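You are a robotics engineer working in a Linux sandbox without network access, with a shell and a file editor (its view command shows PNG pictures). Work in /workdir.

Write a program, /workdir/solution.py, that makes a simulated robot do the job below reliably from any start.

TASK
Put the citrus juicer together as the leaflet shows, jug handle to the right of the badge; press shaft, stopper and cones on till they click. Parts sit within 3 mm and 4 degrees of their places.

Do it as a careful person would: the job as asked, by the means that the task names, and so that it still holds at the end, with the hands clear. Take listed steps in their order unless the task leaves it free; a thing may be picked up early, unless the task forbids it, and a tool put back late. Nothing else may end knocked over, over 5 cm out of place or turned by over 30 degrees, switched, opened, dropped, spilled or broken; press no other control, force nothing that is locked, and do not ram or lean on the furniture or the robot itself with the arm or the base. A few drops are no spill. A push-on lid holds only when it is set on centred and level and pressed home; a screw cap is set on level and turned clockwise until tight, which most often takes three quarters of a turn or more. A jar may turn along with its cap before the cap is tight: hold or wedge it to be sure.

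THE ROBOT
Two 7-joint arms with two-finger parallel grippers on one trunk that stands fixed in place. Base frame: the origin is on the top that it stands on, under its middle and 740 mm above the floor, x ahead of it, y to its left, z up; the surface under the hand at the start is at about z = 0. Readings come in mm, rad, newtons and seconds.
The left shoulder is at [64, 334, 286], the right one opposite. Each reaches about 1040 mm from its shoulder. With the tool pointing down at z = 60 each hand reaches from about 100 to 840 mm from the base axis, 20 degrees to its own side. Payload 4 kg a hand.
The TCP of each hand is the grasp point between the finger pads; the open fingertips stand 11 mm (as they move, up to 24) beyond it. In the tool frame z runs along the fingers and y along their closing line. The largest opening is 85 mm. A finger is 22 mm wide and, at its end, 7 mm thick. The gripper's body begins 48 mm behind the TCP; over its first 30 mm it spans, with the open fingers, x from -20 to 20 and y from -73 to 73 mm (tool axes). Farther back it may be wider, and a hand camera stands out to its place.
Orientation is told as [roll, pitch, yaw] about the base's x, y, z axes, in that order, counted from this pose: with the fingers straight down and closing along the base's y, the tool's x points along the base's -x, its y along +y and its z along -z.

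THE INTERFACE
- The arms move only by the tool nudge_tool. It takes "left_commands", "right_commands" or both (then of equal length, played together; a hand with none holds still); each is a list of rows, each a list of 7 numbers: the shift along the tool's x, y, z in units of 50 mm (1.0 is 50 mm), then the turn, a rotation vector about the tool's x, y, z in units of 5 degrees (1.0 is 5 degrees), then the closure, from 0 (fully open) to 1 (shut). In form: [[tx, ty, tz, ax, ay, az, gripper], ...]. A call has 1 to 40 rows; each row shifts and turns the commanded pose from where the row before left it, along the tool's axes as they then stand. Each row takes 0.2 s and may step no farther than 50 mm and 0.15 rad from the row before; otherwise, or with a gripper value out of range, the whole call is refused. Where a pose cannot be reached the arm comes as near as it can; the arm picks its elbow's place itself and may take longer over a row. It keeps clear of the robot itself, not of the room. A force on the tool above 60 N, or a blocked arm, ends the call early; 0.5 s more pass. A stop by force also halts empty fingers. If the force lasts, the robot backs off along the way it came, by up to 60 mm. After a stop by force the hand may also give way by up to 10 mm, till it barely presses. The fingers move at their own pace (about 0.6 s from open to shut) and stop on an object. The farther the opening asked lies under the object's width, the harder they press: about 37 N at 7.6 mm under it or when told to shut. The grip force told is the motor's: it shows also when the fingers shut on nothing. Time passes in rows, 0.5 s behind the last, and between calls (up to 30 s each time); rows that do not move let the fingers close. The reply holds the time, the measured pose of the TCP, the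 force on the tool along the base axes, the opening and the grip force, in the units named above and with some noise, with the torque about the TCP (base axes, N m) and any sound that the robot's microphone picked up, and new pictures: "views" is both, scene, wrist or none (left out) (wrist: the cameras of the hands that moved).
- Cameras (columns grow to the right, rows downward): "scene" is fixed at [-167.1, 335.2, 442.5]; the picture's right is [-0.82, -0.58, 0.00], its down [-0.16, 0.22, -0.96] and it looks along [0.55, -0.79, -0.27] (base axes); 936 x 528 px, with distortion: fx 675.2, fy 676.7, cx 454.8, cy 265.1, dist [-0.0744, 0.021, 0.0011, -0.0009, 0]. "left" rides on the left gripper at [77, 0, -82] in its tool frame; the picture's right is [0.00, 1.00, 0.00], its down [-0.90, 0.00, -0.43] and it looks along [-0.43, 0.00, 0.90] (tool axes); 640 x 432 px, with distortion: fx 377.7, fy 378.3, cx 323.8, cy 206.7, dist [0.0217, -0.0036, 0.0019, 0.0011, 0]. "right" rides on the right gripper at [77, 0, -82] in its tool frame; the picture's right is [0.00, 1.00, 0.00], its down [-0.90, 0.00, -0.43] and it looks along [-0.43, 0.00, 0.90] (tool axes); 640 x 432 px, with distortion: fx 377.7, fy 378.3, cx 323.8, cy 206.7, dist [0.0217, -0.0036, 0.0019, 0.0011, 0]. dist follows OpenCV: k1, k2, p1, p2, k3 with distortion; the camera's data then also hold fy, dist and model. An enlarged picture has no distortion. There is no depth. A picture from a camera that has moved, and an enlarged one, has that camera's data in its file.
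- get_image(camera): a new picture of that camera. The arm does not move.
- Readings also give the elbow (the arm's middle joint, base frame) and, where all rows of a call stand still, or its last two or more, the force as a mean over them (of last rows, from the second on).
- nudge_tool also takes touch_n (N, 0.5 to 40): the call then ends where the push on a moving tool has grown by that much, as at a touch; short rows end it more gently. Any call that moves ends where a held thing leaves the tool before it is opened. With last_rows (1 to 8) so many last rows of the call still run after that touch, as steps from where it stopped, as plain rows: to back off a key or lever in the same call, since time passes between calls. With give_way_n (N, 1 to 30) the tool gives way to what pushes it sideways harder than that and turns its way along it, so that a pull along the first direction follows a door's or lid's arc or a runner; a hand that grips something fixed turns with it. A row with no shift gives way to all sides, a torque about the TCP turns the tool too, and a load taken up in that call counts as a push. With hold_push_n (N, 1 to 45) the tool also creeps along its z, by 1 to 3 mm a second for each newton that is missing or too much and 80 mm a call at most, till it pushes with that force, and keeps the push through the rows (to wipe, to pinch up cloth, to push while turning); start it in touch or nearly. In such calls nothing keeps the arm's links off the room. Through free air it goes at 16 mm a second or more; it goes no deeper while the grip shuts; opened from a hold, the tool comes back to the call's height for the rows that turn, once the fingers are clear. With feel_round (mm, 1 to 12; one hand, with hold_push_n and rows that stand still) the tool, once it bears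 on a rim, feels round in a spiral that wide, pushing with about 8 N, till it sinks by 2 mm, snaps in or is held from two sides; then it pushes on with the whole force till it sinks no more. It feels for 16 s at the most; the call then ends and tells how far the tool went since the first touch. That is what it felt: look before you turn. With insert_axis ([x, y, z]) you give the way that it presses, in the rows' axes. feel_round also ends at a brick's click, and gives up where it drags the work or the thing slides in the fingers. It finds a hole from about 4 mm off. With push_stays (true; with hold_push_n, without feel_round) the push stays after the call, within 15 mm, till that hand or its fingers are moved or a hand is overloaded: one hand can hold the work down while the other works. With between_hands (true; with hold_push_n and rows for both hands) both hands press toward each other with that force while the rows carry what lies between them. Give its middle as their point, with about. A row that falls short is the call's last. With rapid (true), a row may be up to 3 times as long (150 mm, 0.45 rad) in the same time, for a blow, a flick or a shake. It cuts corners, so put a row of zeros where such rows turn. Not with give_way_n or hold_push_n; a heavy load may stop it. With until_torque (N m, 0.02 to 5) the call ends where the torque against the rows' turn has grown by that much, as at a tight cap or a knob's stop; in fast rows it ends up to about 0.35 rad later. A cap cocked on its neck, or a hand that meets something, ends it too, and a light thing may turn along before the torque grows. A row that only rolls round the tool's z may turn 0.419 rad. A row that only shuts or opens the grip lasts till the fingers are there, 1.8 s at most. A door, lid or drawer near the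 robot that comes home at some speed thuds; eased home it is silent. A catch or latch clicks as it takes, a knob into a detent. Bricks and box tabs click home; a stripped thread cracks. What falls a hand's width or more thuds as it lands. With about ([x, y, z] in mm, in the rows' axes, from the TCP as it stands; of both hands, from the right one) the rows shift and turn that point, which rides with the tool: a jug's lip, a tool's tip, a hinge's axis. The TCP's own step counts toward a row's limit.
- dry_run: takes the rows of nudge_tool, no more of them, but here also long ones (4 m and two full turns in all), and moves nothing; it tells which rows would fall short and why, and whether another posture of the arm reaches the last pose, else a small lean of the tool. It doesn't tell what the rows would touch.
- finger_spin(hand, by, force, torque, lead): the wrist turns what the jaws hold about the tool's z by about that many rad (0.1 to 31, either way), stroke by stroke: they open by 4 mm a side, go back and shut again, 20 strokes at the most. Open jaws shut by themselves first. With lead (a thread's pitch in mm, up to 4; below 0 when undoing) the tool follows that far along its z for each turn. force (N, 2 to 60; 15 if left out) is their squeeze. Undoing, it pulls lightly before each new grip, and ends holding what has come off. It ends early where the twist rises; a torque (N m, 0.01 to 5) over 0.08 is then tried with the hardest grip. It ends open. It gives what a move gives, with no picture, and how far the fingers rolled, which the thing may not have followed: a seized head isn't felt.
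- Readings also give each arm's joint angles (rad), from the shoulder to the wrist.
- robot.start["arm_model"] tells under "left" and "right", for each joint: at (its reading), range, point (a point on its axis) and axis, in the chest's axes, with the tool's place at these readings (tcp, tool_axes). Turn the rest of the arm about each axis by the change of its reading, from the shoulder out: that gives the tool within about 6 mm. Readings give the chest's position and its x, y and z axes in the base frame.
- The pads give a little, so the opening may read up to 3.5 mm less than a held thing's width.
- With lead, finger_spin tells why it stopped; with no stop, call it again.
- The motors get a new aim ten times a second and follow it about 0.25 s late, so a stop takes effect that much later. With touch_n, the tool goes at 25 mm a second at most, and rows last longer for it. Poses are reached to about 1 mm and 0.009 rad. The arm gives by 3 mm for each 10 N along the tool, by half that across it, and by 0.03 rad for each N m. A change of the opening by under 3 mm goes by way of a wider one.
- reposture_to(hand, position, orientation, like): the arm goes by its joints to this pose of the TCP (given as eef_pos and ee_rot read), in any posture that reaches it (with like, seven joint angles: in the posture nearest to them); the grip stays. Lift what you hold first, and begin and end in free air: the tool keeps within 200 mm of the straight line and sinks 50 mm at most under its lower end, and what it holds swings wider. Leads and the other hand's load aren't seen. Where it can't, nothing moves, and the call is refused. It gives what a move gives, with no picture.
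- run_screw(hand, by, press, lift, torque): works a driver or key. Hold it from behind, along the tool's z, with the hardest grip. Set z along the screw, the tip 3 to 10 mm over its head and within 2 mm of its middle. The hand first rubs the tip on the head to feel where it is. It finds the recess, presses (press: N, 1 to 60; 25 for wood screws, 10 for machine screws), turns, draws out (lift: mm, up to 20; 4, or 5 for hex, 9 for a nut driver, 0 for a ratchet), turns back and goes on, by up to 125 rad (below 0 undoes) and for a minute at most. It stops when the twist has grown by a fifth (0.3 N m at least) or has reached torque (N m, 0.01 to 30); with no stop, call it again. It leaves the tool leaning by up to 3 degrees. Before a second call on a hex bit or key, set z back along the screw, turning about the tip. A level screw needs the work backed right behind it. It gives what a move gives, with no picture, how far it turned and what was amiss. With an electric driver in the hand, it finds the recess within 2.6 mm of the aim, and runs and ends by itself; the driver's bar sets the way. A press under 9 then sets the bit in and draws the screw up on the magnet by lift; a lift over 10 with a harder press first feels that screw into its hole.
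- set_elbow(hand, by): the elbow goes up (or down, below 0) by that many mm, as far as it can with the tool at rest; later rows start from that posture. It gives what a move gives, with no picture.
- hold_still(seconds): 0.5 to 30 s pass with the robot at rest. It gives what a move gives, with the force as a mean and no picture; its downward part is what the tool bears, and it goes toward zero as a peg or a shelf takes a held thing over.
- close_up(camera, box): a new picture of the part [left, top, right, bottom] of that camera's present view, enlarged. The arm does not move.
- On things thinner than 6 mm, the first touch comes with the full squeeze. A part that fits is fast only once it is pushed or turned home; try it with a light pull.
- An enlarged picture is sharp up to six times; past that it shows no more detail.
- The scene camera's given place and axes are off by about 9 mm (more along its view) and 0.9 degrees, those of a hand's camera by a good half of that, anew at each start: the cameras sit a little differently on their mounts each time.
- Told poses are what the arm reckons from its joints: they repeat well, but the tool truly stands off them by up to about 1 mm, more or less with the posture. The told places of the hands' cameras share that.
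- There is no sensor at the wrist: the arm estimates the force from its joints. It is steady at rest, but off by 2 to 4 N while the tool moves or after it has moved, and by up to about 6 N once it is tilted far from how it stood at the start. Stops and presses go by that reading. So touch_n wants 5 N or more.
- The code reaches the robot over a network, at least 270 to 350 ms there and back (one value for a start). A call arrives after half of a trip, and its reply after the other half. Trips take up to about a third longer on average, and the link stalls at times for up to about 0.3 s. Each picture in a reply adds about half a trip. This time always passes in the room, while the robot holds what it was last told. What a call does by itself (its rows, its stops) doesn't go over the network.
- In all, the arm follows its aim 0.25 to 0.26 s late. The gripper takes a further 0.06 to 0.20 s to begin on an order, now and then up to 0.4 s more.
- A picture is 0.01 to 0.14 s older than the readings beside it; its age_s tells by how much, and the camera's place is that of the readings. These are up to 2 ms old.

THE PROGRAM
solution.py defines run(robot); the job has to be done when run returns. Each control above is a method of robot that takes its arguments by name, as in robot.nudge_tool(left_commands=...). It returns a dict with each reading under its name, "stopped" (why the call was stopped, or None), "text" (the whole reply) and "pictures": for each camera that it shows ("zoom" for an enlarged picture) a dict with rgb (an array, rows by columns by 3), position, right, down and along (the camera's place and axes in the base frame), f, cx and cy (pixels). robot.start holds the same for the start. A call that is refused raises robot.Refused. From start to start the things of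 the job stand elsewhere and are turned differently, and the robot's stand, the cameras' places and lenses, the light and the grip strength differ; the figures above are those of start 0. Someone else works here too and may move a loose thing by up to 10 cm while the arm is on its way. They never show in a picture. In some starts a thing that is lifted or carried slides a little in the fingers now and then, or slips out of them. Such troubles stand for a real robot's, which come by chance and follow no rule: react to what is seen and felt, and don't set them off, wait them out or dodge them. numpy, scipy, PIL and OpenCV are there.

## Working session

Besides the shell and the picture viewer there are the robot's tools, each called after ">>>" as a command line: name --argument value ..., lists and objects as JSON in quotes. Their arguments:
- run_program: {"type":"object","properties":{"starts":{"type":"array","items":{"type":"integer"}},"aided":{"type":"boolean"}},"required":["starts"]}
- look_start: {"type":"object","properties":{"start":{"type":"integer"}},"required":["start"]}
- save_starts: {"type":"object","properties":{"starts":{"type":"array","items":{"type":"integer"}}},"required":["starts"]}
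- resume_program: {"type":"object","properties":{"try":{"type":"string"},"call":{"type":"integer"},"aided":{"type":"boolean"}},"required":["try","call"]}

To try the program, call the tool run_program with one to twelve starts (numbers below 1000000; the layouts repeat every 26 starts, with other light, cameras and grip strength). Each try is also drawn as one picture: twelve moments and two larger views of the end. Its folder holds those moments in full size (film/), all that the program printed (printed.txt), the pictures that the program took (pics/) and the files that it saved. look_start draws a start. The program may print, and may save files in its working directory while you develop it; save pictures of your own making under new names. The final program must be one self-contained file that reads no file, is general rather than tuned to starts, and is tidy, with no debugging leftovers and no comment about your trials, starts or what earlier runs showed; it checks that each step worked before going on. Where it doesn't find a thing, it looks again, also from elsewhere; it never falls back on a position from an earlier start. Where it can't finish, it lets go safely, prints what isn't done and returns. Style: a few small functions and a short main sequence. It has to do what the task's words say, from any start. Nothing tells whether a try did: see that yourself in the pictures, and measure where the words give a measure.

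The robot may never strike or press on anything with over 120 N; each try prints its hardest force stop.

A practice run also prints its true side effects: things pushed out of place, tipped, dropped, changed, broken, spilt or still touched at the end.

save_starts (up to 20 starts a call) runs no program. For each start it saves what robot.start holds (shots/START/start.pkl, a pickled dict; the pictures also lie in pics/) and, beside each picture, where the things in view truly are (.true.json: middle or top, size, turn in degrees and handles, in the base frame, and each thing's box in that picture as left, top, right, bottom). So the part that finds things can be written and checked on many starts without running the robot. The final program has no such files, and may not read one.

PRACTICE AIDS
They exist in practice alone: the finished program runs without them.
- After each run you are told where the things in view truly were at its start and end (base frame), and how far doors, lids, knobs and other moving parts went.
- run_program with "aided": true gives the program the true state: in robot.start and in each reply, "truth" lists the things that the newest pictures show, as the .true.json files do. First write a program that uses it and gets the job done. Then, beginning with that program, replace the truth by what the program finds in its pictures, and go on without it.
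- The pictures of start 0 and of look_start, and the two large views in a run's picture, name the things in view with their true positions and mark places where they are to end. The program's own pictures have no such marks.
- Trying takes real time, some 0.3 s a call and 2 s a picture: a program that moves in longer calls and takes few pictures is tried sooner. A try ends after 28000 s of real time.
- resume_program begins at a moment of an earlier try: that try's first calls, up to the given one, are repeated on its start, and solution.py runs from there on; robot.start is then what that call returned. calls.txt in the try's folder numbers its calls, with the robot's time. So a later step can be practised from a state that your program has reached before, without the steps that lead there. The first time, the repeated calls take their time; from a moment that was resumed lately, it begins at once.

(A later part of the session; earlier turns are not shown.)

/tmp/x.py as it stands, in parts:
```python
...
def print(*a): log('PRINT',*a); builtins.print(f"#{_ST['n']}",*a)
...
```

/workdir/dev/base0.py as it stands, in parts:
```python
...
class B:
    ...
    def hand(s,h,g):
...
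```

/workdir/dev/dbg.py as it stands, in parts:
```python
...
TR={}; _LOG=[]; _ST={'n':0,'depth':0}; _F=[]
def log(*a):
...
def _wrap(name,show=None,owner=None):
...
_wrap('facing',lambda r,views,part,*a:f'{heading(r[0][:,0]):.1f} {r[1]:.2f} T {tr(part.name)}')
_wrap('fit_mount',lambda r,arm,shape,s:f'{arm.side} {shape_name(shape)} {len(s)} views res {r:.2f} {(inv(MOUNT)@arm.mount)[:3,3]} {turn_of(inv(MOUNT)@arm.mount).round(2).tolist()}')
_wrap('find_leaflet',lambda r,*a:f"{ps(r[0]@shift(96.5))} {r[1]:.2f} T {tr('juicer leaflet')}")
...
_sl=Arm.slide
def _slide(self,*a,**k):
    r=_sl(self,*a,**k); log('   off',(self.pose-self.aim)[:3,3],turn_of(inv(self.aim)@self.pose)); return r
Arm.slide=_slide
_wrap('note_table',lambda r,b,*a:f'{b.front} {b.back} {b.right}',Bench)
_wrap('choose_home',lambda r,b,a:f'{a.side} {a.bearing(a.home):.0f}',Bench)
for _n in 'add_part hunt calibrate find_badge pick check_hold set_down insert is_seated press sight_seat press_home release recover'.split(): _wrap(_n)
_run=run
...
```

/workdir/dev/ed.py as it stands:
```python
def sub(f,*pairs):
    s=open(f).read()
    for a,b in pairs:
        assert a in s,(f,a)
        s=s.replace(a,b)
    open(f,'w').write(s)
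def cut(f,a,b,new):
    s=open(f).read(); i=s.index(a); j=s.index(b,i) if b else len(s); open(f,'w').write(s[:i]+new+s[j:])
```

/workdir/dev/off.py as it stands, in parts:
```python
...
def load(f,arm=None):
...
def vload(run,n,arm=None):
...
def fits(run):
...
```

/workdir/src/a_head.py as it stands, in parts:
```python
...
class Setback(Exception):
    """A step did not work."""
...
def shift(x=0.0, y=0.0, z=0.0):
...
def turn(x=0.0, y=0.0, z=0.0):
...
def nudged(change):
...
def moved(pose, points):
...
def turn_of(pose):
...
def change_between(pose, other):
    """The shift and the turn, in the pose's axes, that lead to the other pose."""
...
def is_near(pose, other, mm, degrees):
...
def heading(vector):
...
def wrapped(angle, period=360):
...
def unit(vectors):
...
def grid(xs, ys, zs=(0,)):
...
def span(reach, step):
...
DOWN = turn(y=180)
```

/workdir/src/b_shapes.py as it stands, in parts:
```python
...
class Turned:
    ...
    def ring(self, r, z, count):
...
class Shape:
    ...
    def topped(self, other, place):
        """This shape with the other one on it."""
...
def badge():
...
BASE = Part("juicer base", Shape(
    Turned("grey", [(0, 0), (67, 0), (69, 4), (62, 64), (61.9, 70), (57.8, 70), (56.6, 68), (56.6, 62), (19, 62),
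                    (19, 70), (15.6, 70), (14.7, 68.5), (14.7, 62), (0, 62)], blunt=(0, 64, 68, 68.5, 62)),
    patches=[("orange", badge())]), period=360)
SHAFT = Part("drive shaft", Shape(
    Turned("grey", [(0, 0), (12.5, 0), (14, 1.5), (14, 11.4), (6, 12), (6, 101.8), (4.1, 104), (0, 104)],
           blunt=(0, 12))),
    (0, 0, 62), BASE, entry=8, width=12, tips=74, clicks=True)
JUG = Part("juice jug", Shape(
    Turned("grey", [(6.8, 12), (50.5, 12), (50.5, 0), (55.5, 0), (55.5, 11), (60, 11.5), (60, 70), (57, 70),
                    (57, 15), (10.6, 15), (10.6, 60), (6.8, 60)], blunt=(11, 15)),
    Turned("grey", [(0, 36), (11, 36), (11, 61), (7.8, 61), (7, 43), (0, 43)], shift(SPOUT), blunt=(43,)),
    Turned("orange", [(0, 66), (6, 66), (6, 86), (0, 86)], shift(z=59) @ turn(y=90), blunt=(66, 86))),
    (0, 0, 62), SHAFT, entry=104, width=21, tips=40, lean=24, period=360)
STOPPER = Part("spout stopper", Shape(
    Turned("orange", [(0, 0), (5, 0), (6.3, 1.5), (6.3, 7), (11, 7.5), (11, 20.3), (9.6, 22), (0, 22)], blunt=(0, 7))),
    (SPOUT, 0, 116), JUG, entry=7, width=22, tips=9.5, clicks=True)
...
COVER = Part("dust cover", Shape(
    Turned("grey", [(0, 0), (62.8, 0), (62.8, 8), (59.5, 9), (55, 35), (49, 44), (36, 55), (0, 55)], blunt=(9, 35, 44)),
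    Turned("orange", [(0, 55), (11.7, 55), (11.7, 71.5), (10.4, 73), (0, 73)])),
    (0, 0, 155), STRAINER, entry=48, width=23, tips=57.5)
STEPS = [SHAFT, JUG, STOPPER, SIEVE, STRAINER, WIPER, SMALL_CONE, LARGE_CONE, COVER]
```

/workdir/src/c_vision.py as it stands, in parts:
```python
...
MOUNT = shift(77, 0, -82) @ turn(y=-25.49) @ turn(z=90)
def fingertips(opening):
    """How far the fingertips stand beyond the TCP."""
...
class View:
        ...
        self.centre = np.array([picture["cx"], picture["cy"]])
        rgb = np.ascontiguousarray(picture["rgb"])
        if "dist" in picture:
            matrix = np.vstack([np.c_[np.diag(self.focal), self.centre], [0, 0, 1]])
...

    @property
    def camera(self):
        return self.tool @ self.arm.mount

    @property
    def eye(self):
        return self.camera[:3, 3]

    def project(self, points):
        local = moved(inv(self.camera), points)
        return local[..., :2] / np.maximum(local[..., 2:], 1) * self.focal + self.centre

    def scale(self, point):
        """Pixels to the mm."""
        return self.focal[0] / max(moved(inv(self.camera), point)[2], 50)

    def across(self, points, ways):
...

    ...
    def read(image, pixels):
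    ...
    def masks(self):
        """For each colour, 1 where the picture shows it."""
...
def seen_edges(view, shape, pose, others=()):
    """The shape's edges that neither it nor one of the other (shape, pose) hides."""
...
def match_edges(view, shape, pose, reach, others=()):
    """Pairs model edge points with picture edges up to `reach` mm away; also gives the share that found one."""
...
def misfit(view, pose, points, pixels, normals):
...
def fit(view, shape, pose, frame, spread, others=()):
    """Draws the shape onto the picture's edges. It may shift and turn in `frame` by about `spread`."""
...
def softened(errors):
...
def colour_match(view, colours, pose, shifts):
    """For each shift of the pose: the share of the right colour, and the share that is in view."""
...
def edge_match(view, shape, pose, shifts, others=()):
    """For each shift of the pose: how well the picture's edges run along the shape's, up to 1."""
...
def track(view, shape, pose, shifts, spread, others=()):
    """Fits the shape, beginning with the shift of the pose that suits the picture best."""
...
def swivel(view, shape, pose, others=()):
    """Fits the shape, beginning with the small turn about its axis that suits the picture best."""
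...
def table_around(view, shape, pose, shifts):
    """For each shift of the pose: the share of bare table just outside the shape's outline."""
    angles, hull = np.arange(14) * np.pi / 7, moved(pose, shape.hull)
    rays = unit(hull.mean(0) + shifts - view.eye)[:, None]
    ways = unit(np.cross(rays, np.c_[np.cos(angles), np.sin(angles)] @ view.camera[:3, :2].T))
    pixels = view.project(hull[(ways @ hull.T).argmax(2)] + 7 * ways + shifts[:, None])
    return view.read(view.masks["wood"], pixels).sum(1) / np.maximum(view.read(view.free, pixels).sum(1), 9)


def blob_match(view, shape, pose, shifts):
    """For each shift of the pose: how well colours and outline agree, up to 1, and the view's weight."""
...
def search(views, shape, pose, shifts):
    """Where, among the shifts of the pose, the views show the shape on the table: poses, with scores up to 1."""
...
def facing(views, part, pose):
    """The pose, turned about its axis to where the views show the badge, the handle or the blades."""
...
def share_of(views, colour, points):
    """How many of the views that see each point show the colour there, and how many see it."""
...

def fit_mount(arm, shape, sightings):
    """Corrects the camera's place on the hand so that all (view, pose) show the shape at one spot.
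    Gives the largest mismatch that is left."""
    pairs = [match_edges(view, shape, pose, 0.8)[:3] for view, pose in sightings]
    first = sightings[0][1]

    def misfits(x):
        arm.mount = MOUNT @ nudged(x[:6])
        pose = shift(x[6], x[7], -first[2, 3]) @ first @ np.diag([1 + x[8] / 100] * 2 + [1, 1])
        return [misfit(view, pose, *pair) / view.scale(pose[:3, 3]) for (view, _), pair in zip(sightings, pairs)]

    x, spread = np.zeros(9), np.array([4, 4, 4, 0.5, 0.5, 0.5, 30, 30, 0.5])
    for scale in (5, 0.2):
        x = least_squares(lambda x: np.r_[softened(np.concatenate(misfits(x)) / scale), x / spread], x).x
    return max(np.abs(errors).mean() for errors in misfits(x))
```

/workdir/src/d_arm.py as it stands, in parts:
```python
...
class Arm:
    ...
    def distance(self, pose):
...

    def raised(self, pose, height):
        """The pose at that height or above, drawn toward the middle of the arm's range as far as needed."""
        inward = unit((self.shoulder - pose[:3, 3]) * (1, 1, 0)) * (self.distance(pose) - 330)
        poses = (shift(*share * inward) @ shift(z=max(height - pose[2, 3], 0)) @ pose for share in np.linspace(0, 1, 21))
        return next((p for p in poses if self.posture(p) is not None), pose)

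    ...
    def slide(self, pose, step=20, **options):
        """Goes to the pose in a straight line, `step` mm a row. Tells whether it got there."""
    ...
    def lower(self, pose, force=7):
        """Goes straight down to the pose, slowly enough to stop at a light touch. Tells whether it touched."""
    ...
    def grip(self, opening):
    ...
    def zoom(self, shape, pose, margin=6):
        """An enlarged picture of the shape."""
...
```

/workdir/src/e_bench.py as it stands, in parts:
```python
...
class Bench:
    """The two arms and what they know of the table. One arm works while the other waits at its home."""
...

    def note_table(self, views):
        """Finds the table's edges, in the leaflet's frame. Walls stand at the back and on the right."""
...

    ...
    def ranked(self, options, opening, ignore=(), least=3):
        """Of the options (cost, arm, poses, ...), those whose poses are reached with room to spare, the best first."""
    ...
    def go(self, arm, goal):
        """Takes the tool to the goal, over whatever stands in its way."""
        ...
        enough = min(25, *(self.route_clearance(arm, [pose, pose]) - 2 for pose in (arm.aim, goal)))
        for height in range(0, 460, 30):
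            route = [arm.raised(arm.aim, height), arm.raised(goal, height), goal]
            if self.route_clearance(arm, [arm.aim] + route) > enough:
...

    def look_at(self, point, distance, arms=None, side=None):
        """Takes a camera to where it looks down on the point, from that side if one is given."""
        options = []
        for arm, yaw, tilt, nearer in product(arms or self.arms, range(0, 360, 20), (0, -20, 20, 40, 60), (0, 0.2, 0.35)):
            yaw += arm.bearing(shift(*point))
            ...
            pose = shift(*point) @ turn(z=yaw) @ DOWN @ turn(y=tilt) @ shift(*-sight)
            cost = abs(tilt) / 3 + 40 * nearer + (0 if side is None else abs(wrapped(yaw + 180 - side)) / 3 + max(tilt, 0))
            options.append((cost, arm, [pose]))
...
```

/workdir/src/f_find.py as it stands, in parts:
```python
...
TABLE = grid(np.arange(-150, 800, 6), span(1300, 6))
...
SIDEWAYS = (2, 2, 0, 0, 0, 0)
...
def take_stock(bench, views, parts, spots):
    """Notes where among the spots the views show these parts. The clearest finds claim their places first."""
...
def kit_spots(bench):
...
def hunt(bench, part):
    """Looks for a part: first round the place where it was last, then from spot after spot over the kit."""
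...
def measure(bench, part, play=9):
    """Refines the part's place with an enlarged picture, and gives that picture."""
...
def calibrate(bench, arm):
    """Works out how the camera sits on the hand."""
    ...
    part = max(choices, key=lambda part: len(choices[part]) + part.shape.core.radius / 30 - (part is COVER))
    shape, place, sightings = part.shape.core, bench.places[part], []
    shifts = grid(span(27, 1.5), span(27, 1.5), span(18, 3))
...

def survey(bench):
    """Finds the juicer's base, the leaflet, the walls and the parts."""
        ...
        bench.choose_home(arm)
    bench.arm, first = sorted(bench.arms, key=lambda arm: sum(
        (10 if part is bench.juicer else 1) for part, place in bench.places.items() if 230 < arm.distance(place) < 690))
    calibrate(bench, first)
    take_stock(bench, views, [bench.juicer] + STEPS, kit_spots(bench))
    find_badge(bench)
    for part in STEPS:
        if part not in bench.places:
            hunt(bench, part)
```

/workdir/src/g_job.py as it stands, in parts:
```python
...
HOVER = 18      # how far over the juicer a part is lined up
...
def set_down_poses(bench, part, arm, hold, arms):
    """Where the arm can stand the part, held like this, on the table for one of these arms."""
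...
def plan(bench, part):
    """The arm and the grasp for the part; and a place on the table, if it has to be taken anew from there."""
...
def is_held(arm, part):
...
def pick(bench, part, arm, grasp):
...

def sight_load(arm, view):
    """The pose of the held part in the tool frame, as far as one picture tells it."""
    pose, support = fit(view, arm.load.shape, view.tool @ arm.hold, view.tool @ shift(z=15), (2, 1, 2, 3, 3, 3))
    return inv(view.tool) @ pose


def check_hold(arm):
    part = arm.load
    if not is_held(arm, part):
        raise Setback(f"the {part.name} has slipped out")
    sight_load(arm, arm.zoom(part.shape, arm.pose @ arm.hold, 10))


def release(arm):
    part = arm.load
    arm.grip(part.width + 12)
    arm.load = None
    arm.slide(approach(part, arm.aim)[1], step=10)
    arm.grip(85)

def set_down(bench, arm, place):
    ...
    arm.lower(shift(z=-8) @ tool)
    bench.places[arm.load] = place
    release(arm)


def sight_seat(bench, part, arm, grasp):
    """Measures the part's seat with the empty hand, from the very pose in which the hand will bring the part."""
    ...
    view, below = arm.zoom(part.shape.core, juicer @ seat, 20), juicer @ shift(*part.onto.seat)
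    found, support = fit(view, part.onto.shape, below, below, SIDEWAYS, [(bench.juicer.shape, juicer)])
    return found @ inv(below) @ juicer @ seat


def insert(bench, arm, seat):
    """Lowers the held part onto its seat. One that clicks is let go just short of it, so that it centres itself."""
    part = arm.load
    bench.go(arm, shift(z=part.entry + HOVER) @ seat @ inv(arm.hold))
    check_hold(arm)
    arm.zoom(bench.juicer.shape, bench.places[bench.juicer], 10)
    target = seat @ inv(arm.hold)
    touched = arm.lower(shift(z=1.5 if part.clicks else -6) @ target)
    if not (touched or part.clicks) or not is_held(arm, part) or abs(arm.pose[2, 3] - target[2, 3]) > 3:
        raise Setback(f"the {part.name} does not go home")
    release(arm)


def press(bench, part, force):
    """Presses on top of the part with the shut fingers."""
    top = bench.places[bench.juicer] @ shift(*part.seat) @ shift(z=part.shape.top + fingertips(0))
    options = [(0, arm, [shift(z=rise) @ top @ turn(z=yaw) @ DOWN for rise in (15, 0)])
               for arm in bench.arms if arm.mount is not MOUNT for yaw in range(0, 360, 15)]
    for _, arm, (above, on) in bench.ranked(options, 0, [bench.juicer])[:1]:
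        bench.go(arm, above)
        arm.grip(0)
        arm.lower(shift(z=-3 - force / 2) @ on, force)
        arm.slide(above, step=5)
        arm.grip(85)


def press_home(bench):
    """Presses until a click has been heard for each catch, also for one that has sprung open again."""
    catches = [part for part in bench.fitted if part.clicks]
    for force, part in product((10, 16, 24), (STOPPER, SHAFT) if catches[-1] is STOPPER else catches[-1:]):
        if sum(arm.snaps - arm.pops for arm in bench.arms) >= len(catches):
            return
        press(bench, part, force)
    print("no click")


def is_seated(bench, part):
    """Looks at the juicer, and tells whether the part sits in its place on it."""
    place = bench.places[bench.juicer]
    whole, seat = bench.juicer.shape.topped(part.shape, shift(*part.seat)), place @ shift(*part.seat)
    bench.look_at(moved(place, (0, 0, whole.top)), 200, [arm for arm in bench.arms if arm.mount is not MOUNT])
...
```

```bash
cd /workdir && cat > dev/masks.py <<'E'
exec(open('/workdir/dev/off.py').read())
COL=dict(wood=(60,100,150),grey=(200,200,200),blue=(200,80,0),orange=(0,120,255),yellow=(0,255,255),green=(0,200,0),red=(0,0,200))
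ims=[]; W=min(640,1300//(len(sys.argv)-1))
for a in sys.argv[1:]:
    r,n=a.split(':'); v=vload('/workdir/runs/'+r,int(n))
    m=sum(v.masks[k][...,None]*np.array(c) for k,c in COL.items())
    ims.append(np.vstack([cv2.resize(np.uint8(x),(W,W*2//3),interpolation=cv2.INTER_AREA) for x in(v.rgb[...,::-1],m)]))
cv2.imwrite('/workdir/dev/v.png',np.hstack(ims))
E
python dev/masks.py 024_start2:37 024_start2:39 024_start1:71 && echo ok
```

```text
ok
```

View /workdir/dev/v.png

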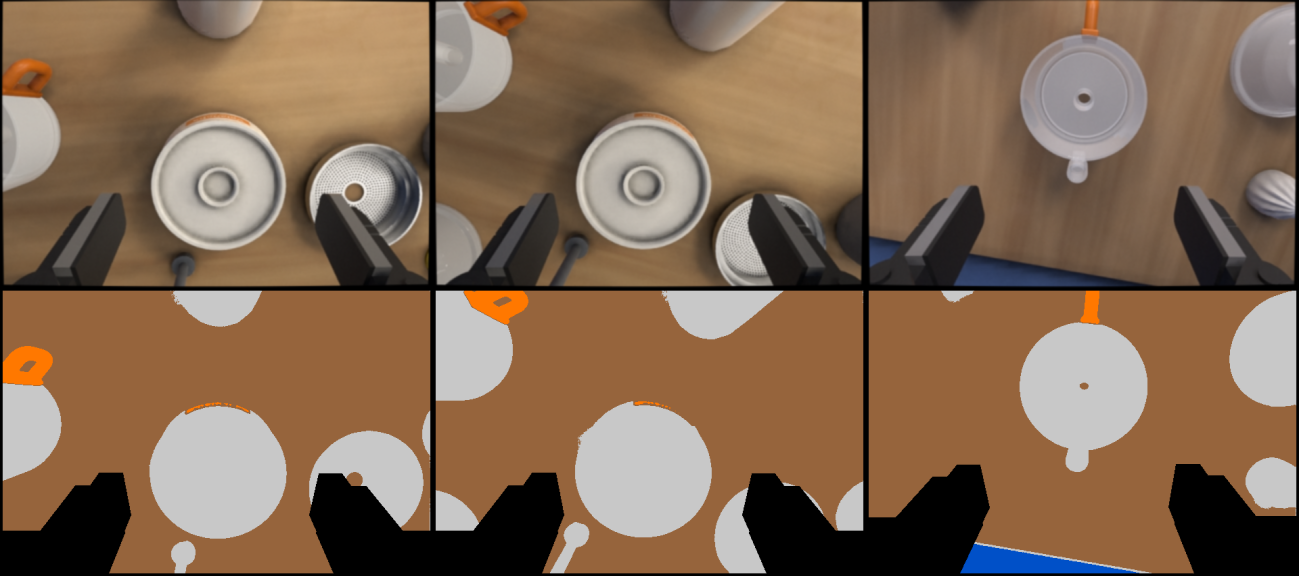

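```bash
cd /workdir && cat > /tmp/a.py <<'E'
exec(open('/workdir/dev/off.py').read())
v=vload('runs/024_start1',71); sh=JUG.shape.core
S=np.array([[218,-459.5,0],[213,-457,0.],[220,-462,0]])
print(v.eye, colour_match(v,sh.colours,shift(),S), table_around(v,sh,shift(),S), edge_match(v,sh,shift(*S[0]),S-S[0]))
sp=TABLE[norm(TABLE[:,:2]-S[0,:2],axis=1)<130]
wood,seen=share_of([v],'wood',sp+(0,0,8)); sp=sp[seen-wood>.5]
b,w=blob_match(v,sh,shift(),sp); o=np.argsort(-b)[:5]; print(sp[o],b[o],w[o])
for s in sp[o]:
    print(edge_match(v,sh,shift(*s),S-s), len(seen_edges(v,sh,shift(*s))[0]))
print([(p[:2,3],s) for p,s in search([v],sh,shift(),sp)])
E
python /tmp/a.py; grep note_table runs/024_start1/log.txt; grep find_leaflet runs/024_start1/log.txt
```

```text
[ 218.04 -436.6   313.93] (array([1.  , 0.9 , 0.97], dtype=float32), array([1., 1., 1.], dtype=float32)) [0.36 0.76 0.36] [0.59 0.24 0.52]
[[ 240. -454.    0.]
 [ 198. -454.    0.]
 [ 252. -448.    0.]
 [ 246. -460.    0.]
 [ 246. -448.    0.]] [0.59 0.59 0.58 0.58 0.58] [2.48 2.48 2.44 2.44 2.47]
[0.57 0.17 0.39] 268
[0.56 0.19 0.35] 268
[0.47 0.24 0.33] 267
[0.58 0.14 0.37] 266
[0.49 0.23 0.33] 268
[(array([ 213., -457.]), np.float64(0.1353043139206402)), (array([ 243., -454.]), np.float64(0.05252574613227493)), (array([ 243. , -524.5]), np.float64(0.001)), (array([ 214.5, -397. ]), np.float64(0.0024840393486290947))]
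 note_table -590 190 -540 (0.0s)
 find_leaflet [ 630.4 -163.     0. ] [ 0.  0. -0.] 0.92 T ([629.0, -160.0, 133.0], -90.0, 0, [0.0, 265.0]) (0.9s)
```

```bash
cd /workdir && python - <<'E'
exec(open('dev/ed.py').read())
sub('src/c_vision.py',('''    rays = unit(hull.mean(0) + shifts - view.eye)[:, None]
    ways = unit(np.cross(rays, np.c_[np.cos(angles), np.sin(angles)] @ view.camera[:3, :2].T))
    pixels = view.project(hull[(ways @ hull.T).argmax(2)] + 7 * ways + shifts[:, None])
''','''    rays = (hull.mean(0) + shifts - view.eye)[:, None]
    ways = unit(np.cross(rays, np.c_[np.cos(angles), np.sin(angles)] @ view.camera[:3, :2].T))
    outermost = (ways @ unit(hull + shifts[:, None] - view.eye).swapaxes(1, 2)).argmax(2)
    pixels = view.project(hull[outermost] + 7 * ways + shifts[:, None])
'''))
E
python /tmp/a.py | tail -1; cat > /tmp/b.py <<'E'
exec(open('/workdir/dev/off.py').read())
run='runs/024_start1'; ims=[]
for n in(78,81,86,97):
    F=[f for f in fits(run) if f[0]==n][-1]; v=vload(run,n); pose=F[3]
    im=cv2.resize(np.uint8(np.clip((v.rgb[...,::-1]-90)*1.9,0,255)),None,fx=1,fy=1)
    s=JUG.shape.solids[0]
    for (r,z),c in zip(((50.5,0),(55.5,0),(50.5,12),(60,11.5),(57,15),(10.6,15)),((0,0,255),(0,200,0),(255,0,0),(0,255,255),(255,0,255),(255,0,255))):
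        for u in v.project(moved(pose,s.ring(r,z,25))): cv2.circle(im,tuple(np.int32(u*16).tolist()),22,c,-1,16,4)
    ims.append(cv2.resize(im,(640,432)))
cv2.imwrite('dev/v.png',np.vstack([np.hstack(ims[:2]),np.hstack(ims[2:])]))
E
python /tmp/b.py && echo ok
```

```text
[(array([ 219. , -458.5]), np.float64(0.5206504226312061)), (array([ 226.5, -539.5]), np.float64(0.06531969068662247)), (array([ 282., -460.]), np.float64(0.001)), (array([ 141., -475.]), np.float64(0.001)), (array([ 210. , -398.5]), np.float64(0.006952265298405848))]
ok
```

View /workdir/dev/v.png

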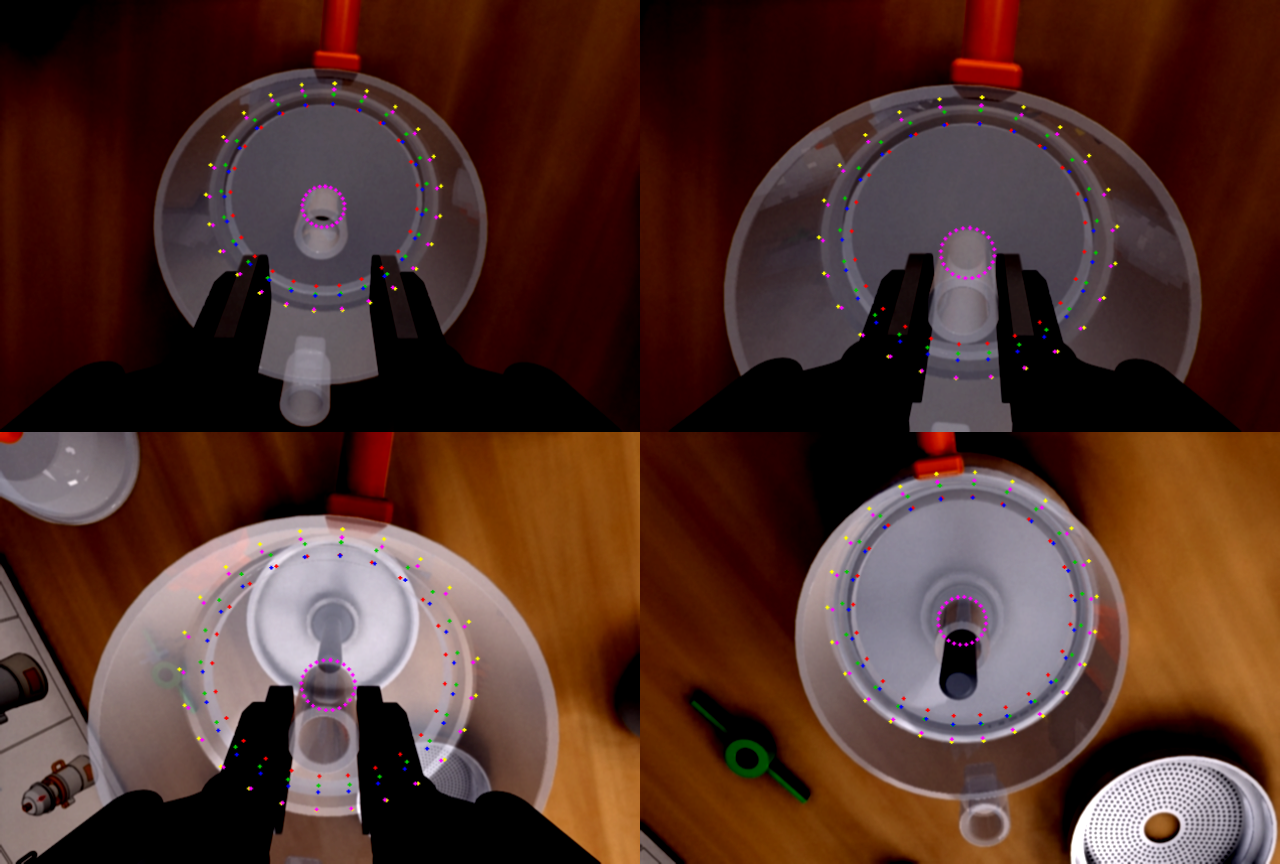

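```bash
cd /workdir && python - <<'E'
exec(open('dev/ed.py').read())
sub('src/b_shapes.py',("(6.8, 60)], blunt=(11, 15))","(6.8, 60)], blunt=(11,))"))
cut('src/c_vision.py','def fit_mount(',None,'''def fit_mount(arm, shape, sightings):
    """Corrects the camera's place on the hand so that all (view, pose) show the shape at one spot, and gives that."""
    pairs = [match_edges(view, shape, pose, 0.8)[:3] for view, pose in sightings]
    first = shift(*sightings[0][1][:2, 3])

    def misfits(x):
        arm.mount = MOUNT @ nudged(x[:6])
        pose = shift(x[6], x[7]) @ first @ np.diag([1 + x[8] / 100] * 2 + [1, 1])
        return np.concatenate([misfit(view, pose, *pair) / view.scale(pose[:3, 3]) for (view, _), pair in zip(sightings, pairs)])

    x, spread = np.zeros(9), np.array([4, 4, 4, 0.5, 0.5, 0.5, 30, 30, 0.5])
    for scale in (5, 0.2):
        x = least_squares(lambda x: np.r_[softened(misfits(x) / scale), x / spread], x).x
    arm.mount = MOUNT @ nudged(x[:6])
    return shift(x[6], x[7]) @ first


''')
sub('src/d_arm.py',('''    def raised(self, pose, height):
        """The pose at that height or above, drawn toward the middle of the arm's range as far as needed."""''',
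'''    def raised(self, pose, height, least=0):
        """The pose at that height or above, drawn toward the middle of the arm's range by the least share or as needed."""'''),
("np.linspace(0, 1, 21))","np.linspace(least, 1, 21))"))
sub('src/e_bench.py',('''        for height in range(0, 460, 30):
            route = [arm.raised(arm.aim, height), arm.raised(goal, height), goal]''','''        for share, height in product((0, 0.4, 1), range(0, 460, 30)):
            route = [arm.raised(arm.aim, height, share), arm.raised(goal, height, share), goal]'''),
('''    def look_at(self, point, distance, arms=None, side=None):
        """Takes a camera to where it looks down on the point, from that side if one is given."""''',
'''    def look_at(self, point, distance, arms=None, side=(0, 0, 0)):
        """Takes a camera to where it looks down on the point, from that side if one is given."""'''),
("(0, -20, 20, 40, 60)","(0, -40, -20, 20, 40, 60)"),
("(0 if side is None else abs(wrapped(yaw + 180 - side)) / 3 + max(tilt, 0))","-80 * min(unit(moved(pose, MOUNT[:3, 3]) - point) @ side, 0.6)"),
("+ -80","- 80"),
('''    def note_table(''','''    @property
    def calibrated(self):
        return [arm for arm in self.arms if arm.mount is not MOUNT]

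    def seat(self, part):
        return self.places[self.juicer] @ shift(*part.seat)

    def note_fitted(self, parts):
        """Notes which parts are on the juicer."""
        self.fitted, self.juicer.shape = parts, BASE.shape
        for part in parts:
            self.places.pop(part, None)
            self.juicer.shape = self.juicer.shape.topped(part.shape, shift(*part.seat))

    def note_table('''))
cut('src/f_find.py','    shape, place, sightings = part','def survey(','''    shape, place, views = part.shape.core, shift(*bench.places[part][:2, 3]), []
    for pose in choices[part]:
        bench.go(arm, pose)
        views.append(arm.zoom(shape, place, 15))
    for shifts in grid(span(27, 1.5), span(27, 1.5), span(18, 3)), grid([0], [0]):
        place = fit_mount(arm, shape, [(view, track(view, shape, place, shifts, (3, 3, 5, 0.5, 0.5, 0))[0]) for view in views])
    if len(views) < 4 or min(match_edges(view, shape, place, 0.8)[3] for view in views) < 0.55:
        arm.mount = MOUNT
        hunt(bench, part)
        raise Setback("the camera's pictures do not agree")


def find_badge(bench):
    """Measures how the base is turned, from the side of its badge."""
    for _ in range(6):
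        place = bench.places[bench.juicer]
        view = bench.look_at(moved(place, (0, -50, 35)), 270, bench.calibrated, side=-place[:3, 1])
        turned, score = facing([view], BASE, place)
        bench.places[bench.juicer] = turned if score > 0.3 else place @ turn(z=100)
        if score > 0.55 and unit(moved(inv(turned), view.eye) - (0, -66, 35))[1] < -0.15:
            view = measure(bench, bench.juicer)
            bench.places[bench.juicer] = swivel(view, BASE.shape, bench.places[bench.juicer])
            return
    raise Setback("the badge is nowhere to be seen")


''')
cut('src/f_find.py','    bench.arm, first = sorted',None,'''    bench.arm, first = sorted(bench.arms, key=lambda arm: sum(
        (10 if part is bench.juicer else 1) for part, place in bench.places.items() if 230 < arm.distance(place) < 690))
    persist(bench, calibrate, first)
    take_stock(bench, views, [bench.juicer] + STEPS, kit_spots(bench))
    persist(bench, find_badge)
    for part in STEPS:
        if part not in bench.places:
            persist(bench, hunt, part)


''')
cut('src/g_job.py','def sight_load(','def release(','''def sight_load(arm, view):
    """The pose of the held part in the tool frame, as far as one picture tells it."""
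    pose = view.tool @ arm.hold
    if arm.load is JUG:
        pose = swivel(view, JUG.shape, pose)
    pose, support = fit(view, arm.load.shape, pose, view.tool @ shift(z=15), (2, 1, 2, 3, 3, 3))
    return inv(view.tool) @ pose


def check_hold(arm):
    part = arm.load
    if not is_held(arm, part):
        raise Setback(f"the {part.name} has slipped out")
    change = change_between(arm.sighted, sight_load(arm, arm.zoom(part.shape, arm.pose @ arm.hold, 10)))
    if part is JUG:
        arm.hold, arm.sighted = arm.hold @ turn(z=change[5]), arm.sighted @ turn(z=change[5])


''')
sub('src/g_job.py',('''def release(arm):
    part = arm.load
    arm.grip(part.width + 12)
    arm.load = None
''','''def release(bench, arm):
    part = arm.load
    arm.grip(part.width + 12)
    arm.load, bench.places[part] = None, arm.pose @ arm.hold
'''),('''    bench.places[arm.load] = place
    release(arm)
''','''    part = arm.load
    release(bench, arm)
    bench.places[part] = place
'''),('''    found, support = fit(view, part.onto.shape, below, below, SIDEWAYS, [(bench.juicer.shape, juicer)])
''','''    found = swivel(view, JUG.shape, below) if part is STOPPER else below
    found, support = fit(view, part.onto.shape, found, below, SIDEWAYS, [(bench.juicer.shape, juicer)] * (part is not STOPPER))
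'''))
cut('src/g_job.py','def insert(',None,'''def insert(bench, arm, seat):
    """Lowers the held part onto its seat. One that clicks is let go just short of it, so that it centres itself."""
    part = arm.load
    bench.go(arm, shift(z=part.entry + HOVER) @ seat @ inv(arm.hold))
    check_hold(arm)
    arm.zoom(bench.juicer.shape, bench.places[bench.juicer], 10)
    arm.slide(shift(z=part.entry + 5) @ seat @ inv(arm.hold), step=1, touch_n=7)
    touched = arm.lower(shift(z=2.5) @ seat @ inv(arm.hold))
    check_hold(arm)
    if not touched and not part.clicks:
        touched = arm.lower(shift(z=-7) @ seat @ inv(arm.hold))
    if not (touched or part.clicks) or not is_near(arm.pose @ arm.hold, seat, 4, 2):
        raise Setback(f"the {part.name} does not go home")
    release(bench, arm)


def press(bench, part):
    """Presses on top of the part with the shut fingers, a little at a time, since too much would tip the shaft."""
    top = bench.seat(part) @ shift(z=part.shape.top + fingertips(0))
    options = [(0, arm, [shift(z=rise) @ top @ turn(z=yaw) @ DOWN for rise in (15, 0)])
               for arm in bench.calibrated for yaw in range(0, 360, 15)]
    for _, arm, (above, on) in bench.ranked(options, 0, [bench.juicer])[:1]:
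        bench.go(arm, above)
        arm.grip(0)
        snaps = arm.snaps
        for rise in np.arange(2, -7, -0.4):
            arm.slide(shift(z=rise) @ on, step=1)
            if arm.snaps > snaps:
                break
        arm.slide(above, step=5)
        arm.grip(85)


def press_home(bench):
    """Presses until a click has been heard for each catch, also for one that has sprung open again."""
    catches = [part for part in bench.fitted if part.clicks]
    for part in 2 * ([STOPPER, SHAFT] if catches[-1] is STOPPER else catches[-1:]):
        if sum(arm.snaps - arm.pops for arm in bench.arms) >= len(catches) or COVER in bench.fitted:
            return
        press(bench, part)
    print("no click")


def is_seated(bench, part):
    """Looks at the juicer, and tells whether the part sits in its place on it."""
    place, seat = bench.places[bench.juicer], bench.seat(part)
    whole = bench.juicer.shape.topped(part.shape, shift(*part.seat))
    bench.look_at(moved(place, (0, 0, whole.top)), 200, bench.calibrated)
    view = bench.arm.zoom(whole, place, 10)
    found = swivel(view, part.shape, seat) if part.period else seat
    found, support = fit(view, part.shape, found, seat, (2, 2, 3, 2, 2, 0), [(bench.juicer.shape, place)])
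    return support > 0.6


def bring(bench, part):
    """Takes the part onto the juicer, or to a stopover on the table if it has to be taken anew from there."""
    if part not in bench.places or bench.places[part][2, 3] > 3:
        hunt(bench, part)
    arm, grasp, stopover = plan(bench, part)
    if arm not in bench.calibrated:
        calibrate(bench, arm)
    if stopover is None:
        seat = sight_seat(bench, part, arm, grasp)
        pick(bench, part, arm, grasp)
        insert(bench, arm, seat)
    else:
        pick(bench, part, arm, grasp)
        set_down(bench, arm, stopover)


def add_part(bench, part):
    for _ in range(6):
        if part in bench.fitted:
            return press_home(bench)
        if part in bench.places and norm((bench.places[part] - bench.seat(part))[:2, 3]) < 20 and is_seated(bench, part):
            bench.note_fitted(bench.fitted + [part])
        else:
            bring(bench, part)
    raise Setback(f"the {part.name} does not stay in its place")


def free_hand(bench):
    """Stands what the hand holds on the table, and backs off."""
    arm, part = bench.arm, bench.arm.load
    if part and is_held(arm, part):
        if norm((arm.pose @ arm.hold - bench.seat(part))[:2, 3]) < 20:
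            arm.slide(shift(z=part.seat[2] + part.entry + HOVER - (arm.pose @ arm.hold)[2, 3]) @ arm.aim, step=3, touch_n=10)
        for place in set_down_poses(bench, part, arm, arm.hold, [arm]):
            return set_down(bench, arm, place)
        raise Setback(f"there is no place for the {part.name}")
    if part:
        return release(bench, arm)
    arm.grip(min(arm.opening + 12, 85))
    arm.slide(arm.aim @ shift(z=-40))
    arm.grip(85)


def persist(bench, step, *things):
    """Tries the step, and after a setback anew with an empty hand."""
    for attempt in range(4):
        try:
            if attempt:
                free_hand(bench)
            return step(bench, *things)
        except Setback as why:
            print(why)
    raise Setback("too many setbacks")


def run(robot):
    bench = Bench(robot)
    survey(bench)
    for part in STEPS:
        persist(bench, add_part, part)
    bench.go(bench.arm, bench.arm.home)
''')
sub('dev/dbg.py',("{len(s)} views res {r:.2f}","{len(s)} views sup {[round(match_edges(v,shape,r,.8)[3],2).item() for v,_ in s]}"),("release recover","release free_hand"),
("    r=_sl(self,*a,**k); log('   off',(self.pose-self.aim)[:3,3],turn_of(inv(self.aim)@self.pose)); return r","    r=_sl(self,*a,**k)\n    if not is_near(self.pose,self.aim,1.2,.7): log('   off',(self.pose-self.aim)[:3,3],turn_of(inv(self.aim)@self.pose))\n    return r"),
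("_wrap('note_table'","""def _sight(r,arm,view):
    t=TR.get(arm.load.name); p=view.tool@arm.hold
    d=view.tool[:3,:3].T@(t['centre']-moved(p,(5.7*(arm.load is JUG),0,arm.load.shape.top/2)))
    y=wrapped(t['yaw']-heading(p[:,0]),arm.load.period) if arm.load.period else 0
    if norm(d)>2.8 or t['tilt']>1 or abs(y)>2: print('SLIDE',arm.load.name,d,t['tilt'],round(y))
    pickle.dump((view.n,arm.load.name,arm.hold),open('holds.pkl','ab'))
    return f"v{view.n} true slide {d} tilt {t['tilt']} yaw {y:.1f}"
_wrap('sight_load',_sight)
_wrap('note_table'"""))
E
dev/mk.sh dev/dbg.py
```

```text
(no output)
```

>>> run_program --starts '[2,3,4,5,7,8]' --aided true

```text
start 2: the program ran to its end; ended at 160 s after 74 calls; force stops 0; side effects: none; picture: runs/027_start2/film.png
truly, at the start (base frame, mm): juicer base middle [214.0, -204.0, 35.0], turned -50.0 degrees; juice jug middle [325.0, -416.0, 35.0], turned 178.0 degrees; fine juice sieve middle [131.0, -60.0, 14.0], turned -45.0 degrees; pulp strainer middle [204.0, 211.0, 17.0], turned -142.0 degrees; pulp wiper middle [372.0, -70.0, 8.0], turned 25.0 degrees; dust cover middle [492.0, -241.0, 37.0], turned 72.0 degrees; drive shaft middle [331.0, -161.0, 52.0], turned -154.0 degrees; spout stopper middle [513.0, -390.0, 11.0], turned 175.0 degrees; small reamer cone middle [120.0, 89.0, 20.0], turned -135.0 degrees; large reamer cone middle [633.0, -334.0, 27.0], turned -46.0 degrees; juicer leaflet middle [487.0, 49.0, 133.0], turned -45.0 degrees
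truly, at the end (base frame, mm): juicer base middle [214.0, -204.0, 35.0], turned -50.0 degrees; juice jug middle [325.0, -416.0, 35.0], turned 178.0 degrees; fine juice sieve middle [131.0, -60.0, 14.0], turned -45.0 degrees; pulp strainer middle [204.0, 211.0, 17.0], turned -142.0 degrees; pulp wiper middle [372.0, -70.0, 8.0], turned 25.0 degrees; dust cover middle [492.0, -241.0, 37.0], turned 72.0 degrees; drive shaft middle [331.0, -161.0, 52.0], turned -154.0 degrees; spout stopper middle [513.0, -390.0, 11.0], turned 175.0 degrees; small reamer cone middle [120.0, 89.0, 20.0], turned -135.0 degrees; large reamer cone middle [633.0, -334.0, 27.0], turned -46.0 degrees; juicer leaflet middle [487.0, 49.0, 133.0], turned -45.0 degrees
#44 the badge is nowhere to be seen
#54 the badge is nowhere to be seen
#64 the badge is nowhere to be seen
#74 the badge is nowhere to be seen
#74 CRASH Setback('too many setbacks')
#74 BAD ['shaft 139.2 0 0', 'jug 241.8 -132 0']

start 3: the program ran to its end; ended at 137 s after 73 calls; force stops 0; side effects: none; picture: runs/027_start3/film.png
truly, at the start (base frame, mm): juicer base middle [212.0, 129.0, 35.0], turned -156.0 degrees; juice jug middle [133.0, -121.0, 35.0], turned 91.0 degrees; fine juice sieve middle [216.0, 422.0, 14.0], turned 79.0 degrees; pulp strainer middle [394.0, 302.0, 17.0], turned -89.0 degrees; pulp wiper middle [375.0, 150.0, 8.0], turned 58.0 degrees; dust cover middle [337.0, -71.0, 37.0], turned -56.0 degrees; drive shaft middle [341.0, 409.0, 52.0], turned 33.0 degrees; spout stopper middle [288.0, 307.0, 11.0], turned -158.0 degrees; small reamer cone middle [542.0, 373.0, 20.0], turned 149.0 degrees; large reamer cone middle [464.0, -233.0, 27.0], turned 18.0 degrees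; press spindle middle [275.0, 585.0, 31.0], turned -90.0 degrees; juicer leaflet middle [579.0, 90.0, 133.0], turned -90.0 degrees; three-armed plate middle [377.0, 735.0, 9.0], turned -90.0 degrees; spindle holder middle [275.0, 585.0, 15.0], turned -90.0 degrees; wooden leg middle [250.0, 670.0, 30.0], turned -90.0 degrees; pasta press leaflet middle [579.0, 920.0, 133.0], turned -90.0 degrees
truly, at the end (base frame, mm): juicer base middle [212.0, 129.0, 35.0], turned -156.0 degrees; juice jug middle [133.0, -121.0, 35.0], turned 91.0 degrees; fine juice sieve middle [216.0, 422.0, 14.0], turned 79.0 degrees; pulp strainer middle [394.0, 302.0, 17.0], turned -89.0 degrees; pulp wiper middle [375.0, 150.0, 8.0], turned 58.0 degrees; dust cover middle [337.0, -71.0, 37.0], turned -56.0 degrees; drive shaft middle [341.0, 409.0, 52.0], turned 33.0 degrees; spout stopper middle [288.0, 307.0, 11.0], turned -158.0 degrees; small reamer cone middle [542.0, 373.0, 20.0], turned 149.0 degrees; large reamer cone middle [464.0, -233.0, 27.0], turned 18.0 degrees; press spindle middle [275.0, 585.0, 31.0], turned -90.0 degrees; spindle holder middle [275.0, 585.0, 15.0], turned -90.0 degrees; wooden leg middle [250.0, 670.0, 30.0], turned -90.0 degrees; juicer leaflet middle [579.0, 90.0, 133.0], turned -90.0 degrees
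#42 the badge is nowhere to be seen
#52 the badge is nowhere to be seen
#63 the badge is nowhere to be seen
#73 the badge is nowhere to be seen
#73 CRASH Setback('too many setbacks')
#73 BAD ['shaft 314.5 0 0', 'jug 265.8 -113 0']

start 4: the program ran to its end; ended at 1023 s after 487 calls; force stops 2, the hardest at 61 N; side effects: none; picture: runs/027_start4/film.png
truly, at the start (base frame, mm): juicer base middle [337.0, -177.0, 35.0], turned 87.0 degrees; fine juice sieve middle [145.0, 58.0, 14.0], turned -83.0 degrees; pulp strainer middle [365.0, 82.0, 17.0], turned -92.0 degrees; pulp wiper middle [460.0, -58.0, 8.0], turned -179.0 degrees; dust cover middle [458.0, -391.0, 37.0], turned -91.0 degrees; drive shaft middle [456.0, 187.0, 52.0], turned 38.0 degrees; spout stopper middle [303.0, -16.0, 11.0], turned 144.0 degrees; small reamer cone middle [343.0, 203.0, 20.0], turned -54.0 degrees; juicer leaflet middle [629.0, -160.0, 133.0], turned -90.0 degrees; press spindle middle [325.0, 335.0, 31.0], turned -90.0 degrees; spindle holder middle [325.0, 335.0, 15.0], turned -90.0 degrees; three-armed plate middle [427.0, 485.0, 9.0], turned -90.0 degrees
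truly, at the end (base frame, mm): juicer base middle [337.0, -177.0, 35.0], turned 87.0 degrees; juice jug middle [337.0, -170.0, 97.0], turned 84.0 degrees; fine juice sieve middle [337.0, -175.0, 133.0], turned -87.0 degrees; pulp strainer middle [337.0, -175.0, 144.0], turned -98.0 degrees; pulp wiper middle [337.0, -176.0, 138.0], turned -95.0 degrees; dust cover middle [338.0, -175.0, 191.0], turned -19.0 degrees; drive shaft middle [337.0, -177.0, 114.0], turned -3.0 degrees; spout stopper middle [329.0, -252.0, 127.0], turned 139.0 degrees; small reamer cone middle [337.0, -177.0, 167.0], turned -27.0 degrees; large reamer cone middle [337.0, -177.0, 177.0], turned -65.0 degrees
#196 ['heard: pop'] pulp strainer
#197 SLIDE pulp strainer [ 0.   0.5 -2.4] 6 0
#265 ['heard: pop'] pulp wiper
#266 SLIDE pulp wiper [-0.1  0.4  0. ] 4 -1
#266 the pulp wiper does not go home
#270 SLIDE pulp wiper [-0.3  0.6  0.2] 5 -1
#297 SLIDE pulp wiper [ 0.3  0.7 -0. ] 4 -1
#297 the pulp wiper does not go home
#301 SLIDE pulp wiper [-0.2  0.6 -0.2] 5 -1
#419 the large reamer cone is not where it was
#487 BAD ['jug 1.3 -3 0', 'stopper 4.4 0 0']

start 5: the program ran to its end; ended at 329 s after 111 calls; force stops 0; side effects: none; picture: runs/027_start5/film.png
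truly, at the start (base frame, mm): juicer base middle [268.0, -689.0, 35.0], turned -95.0 degrees; juice jug middle [154.0, -948.0, 35.0], turned 109.0 degrees; fine juice sieve middle [297.0, -517.0, 14.0], turned -96.0 degrees; pulp strainer middle [466.0, -409.0, 17.0], turned -133.0 degrees; pulp wiper middle [493.0, -684.0, 8.0], turned -87.0 degrees; dust cover middle [399.0, -911.0, 37.0], turned -117.0 degrees; drive shaft middle [409.0, -608.0, 52.0], turned 169.0 degrees; spout stopper middle [387.0, -790.0, 11.0], turned 156.0 degrees; small reamer cone middle [209.0, -394.0, 20.0], turned 116.0 degrees; large reamer cone middle [301.0, -1166.0, 27.0], turned -69.0 degrees; pasta press leaflet middle [629.0, 70.0, 133.0], turned -90.0 degrees; three-armed plate middle [427.0, -115.0, 9.0], turned -90.0 degrees; wooden leg middle [300.0, -120.0, 30.0], turned -90.0 degrees; pasta press base middle [320.0, 70.0, 48.0], turned -90.0 degrees; wooden leg middle [300.0, -180.0, 30.0], turned -90.0 degrees; press spindle middle [325.0, -265.0, 31.0], turned -90.0 degrees
truly, at the end (base frame, mm): juicer base middle [198.0, -705.0, 35.0], turned -92.0 degrees; juice jug middle [154.0, -948.0, 35.0], turned 109.0 degrees; fine juice sieve middle [297.0, -517.0, 14.0], turned -96.0 degrees; pulp strainer middle [466.0, -409.0, 17.0], turned -133.0 degrees; pulp wiper middle [493.0, -684.0, 8.0], turned -87.0 degrees; dust cover middle [399.0, -911.0, 37.0], turned -117.0 degrees; drive shaft middle [409.0, -608.0, 52.0], turned 169.0 degrees; spout stopper middle [387.0, -790.0, 11.0], turned 156.0 degrees; small reamer cone middle [209.0, -394.0, 20.0], turned 116.0 degrees; juicer leaflet middle [632.0, -746.0, 133.0], turned -90.0 degrees
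#37 the camera's pictures do not agree
#66 the badge is nowhere to be seen
#81 the badge is nowhere to be seen
#96 the badge is nowhere to be seen
#111 the badge is nowhere to be seen
#111 CRASH Setback('too many setbacks')
#111 BAD ['shaft 240.4 0 0', 'jug 249.1 -159 0']

start 7: the program ran to its end; ended at 904 s after 399 calls; force stops 0; side effects: none; picture: runs/027_start7/film.png
truly, at the start (base frame, mm): juicer base middle [232.0, -242.0, 35.0], turned -48.0 degrees; juice jug middle [339.0, -403.0, 35.0], turned -44.0 degrees; fine juice sieve middle [106.0, -137.0, 14.0], turned 131.0 degrees; pulp strainer middle [158.0, 96.0, 17.0], turned -19.0 degrees; pulp wiper middle [380.0, -156.0, 8.0], turned 56.0 degrees; dust cover middle [490.0, -267.0, 37.0], turned -48.0 degrees; drive shaft middle [165.0, -57.0, 52.0], turned 126.0 degrees; spout stopper middle [415.0, -513.0, 11.0], turned 167.0 degrees; small reamer cone middle [5.0, -214.0, 20.0], turned -143.0 degrees; large reamer cone middle [625.0, -449.0, 27.0], turned 155.0 degrees; juicer leaflet middle [500.0, -20.0, 133.0], turned -45.0 degrees
truly, at the end (base frame, mm): juicer base middle [232.0, -242.0, 35.0], turned -48.0 degrees; juice jug middle [236.0, -247.0, 97.0], turned -48.0 degrees; fine juice sieve middle [233.0, -242.0, 133.0], turned 84.0 degrees; pulp strainer middle [232.0, -242.0, 144.0], turned -36.0 degrees; pulp wiper middle [233.0, -242.0, 138.0], turned 133.0 degrees; dust cover middle [232.0, -241.0, 191.0], turned -36.0 degrees; drive shaft middle [232.0, -242.0, 114.0], turned 142.0 degrees; spout stopper middle [180.0, -185.0, 127.0], turned 14.0 degrees; small reamer cone middle [232.0, -242.0, 167.0], turned -129.0 degrees; large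 reamer cone middle [232.0, -242.0, 177.0], turned 137.0 degrees; juicer leaflet middle [500.0, -20.0, 133.0], turned -45.0 degrees
#21 there is no free way for the hand
#24 there is no free way for the hand
#27 there is no free way for the hand
#66 SLIDE drive shaft [ 1.1 -0.2  2.9] 0 0
#70 SLIDE drive shaft [ 2.  -0.5  2.8] 0 0
#246 stopped (right hand): the held thing left the tool; the commanded pose is now the measured one
#287 the small reamer cone is not where it was
#399 ALL GOOD []

start 8: the program ran to its end; ended at 794 s after 369 calls; force stops 0; side effects: none; picture: runs/027_start8/film.png
truly, at the start (base frame, mm): juicer base middle [358.0, -379.0, 35.0], turned -73.0 degrees; juice jug middle [111.0, -525.0, 35.0], turned -64.0 degrees; fine juice sieve middle [200.0, -149.0, 14.0], turned 141.0 degrees; pulp strainer middle [390.0, -183.0, 17.0], turned -115.0 degrees; pulp wiper middle [483.0, -391.0, 8.0], turned -96.0 degrees; dust cover middle [628.0, -638.0, 37.0], turned 164.0 degrees; drive shaft middle [225.0, -346.0, 52.0], turned -126.0 degrees; spout stopper middle [495.0, -542.0, 11.0], turned -84.0 degrees; small reamer cone middle [473.0, -37.0, 20.0], turned -158.0 degrees; large reamer cone middle [472.0, -746.0, 27.0], turned 177.0 degrees; juicer leaflet middle [625.0, -270.0, 133.0], turned -91.0 degrees; press spindle middle [325.0, 135.0, 31.0], turned -90.0 degrees; spindle holder middle [325.0, 135.0, 15.0], turned -90.0 degrees
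truly, at the end (base frame, mm): juicer base middle [358.0, -379.0, 35.0], turned -73.0 degrees; juice jug middle [360.0, -384.0, 97.0], turned -73.0 degrees; fine juice sieve middle [359.0, -378.0, 133.0], turned -22.0 degrees; pulp strainer middle [358.0, -379.0, 144.0], turned 22.0 degrees; pulp wiper middle [358.0, -379.0, 138.0], turned -73.0 degrees; dust cover middle [357.0, -379.0, 191.0], turned -104.0 degrees; drive shaft middle [358.0, -379.0, 114.0], turned -138.0 degrees; spout stopper middle [336.0, -305.0, 127.0], turned -50.0 degrees; small reamer cone middle [358.0, -379.0, 167.0], turned 144.0 degrees; large reamer cone middle [358.0, -379.0, 177.0], turned -91.0 degrees
#196 the pulp strainer does not go home
#369 ALL GOOD []
```

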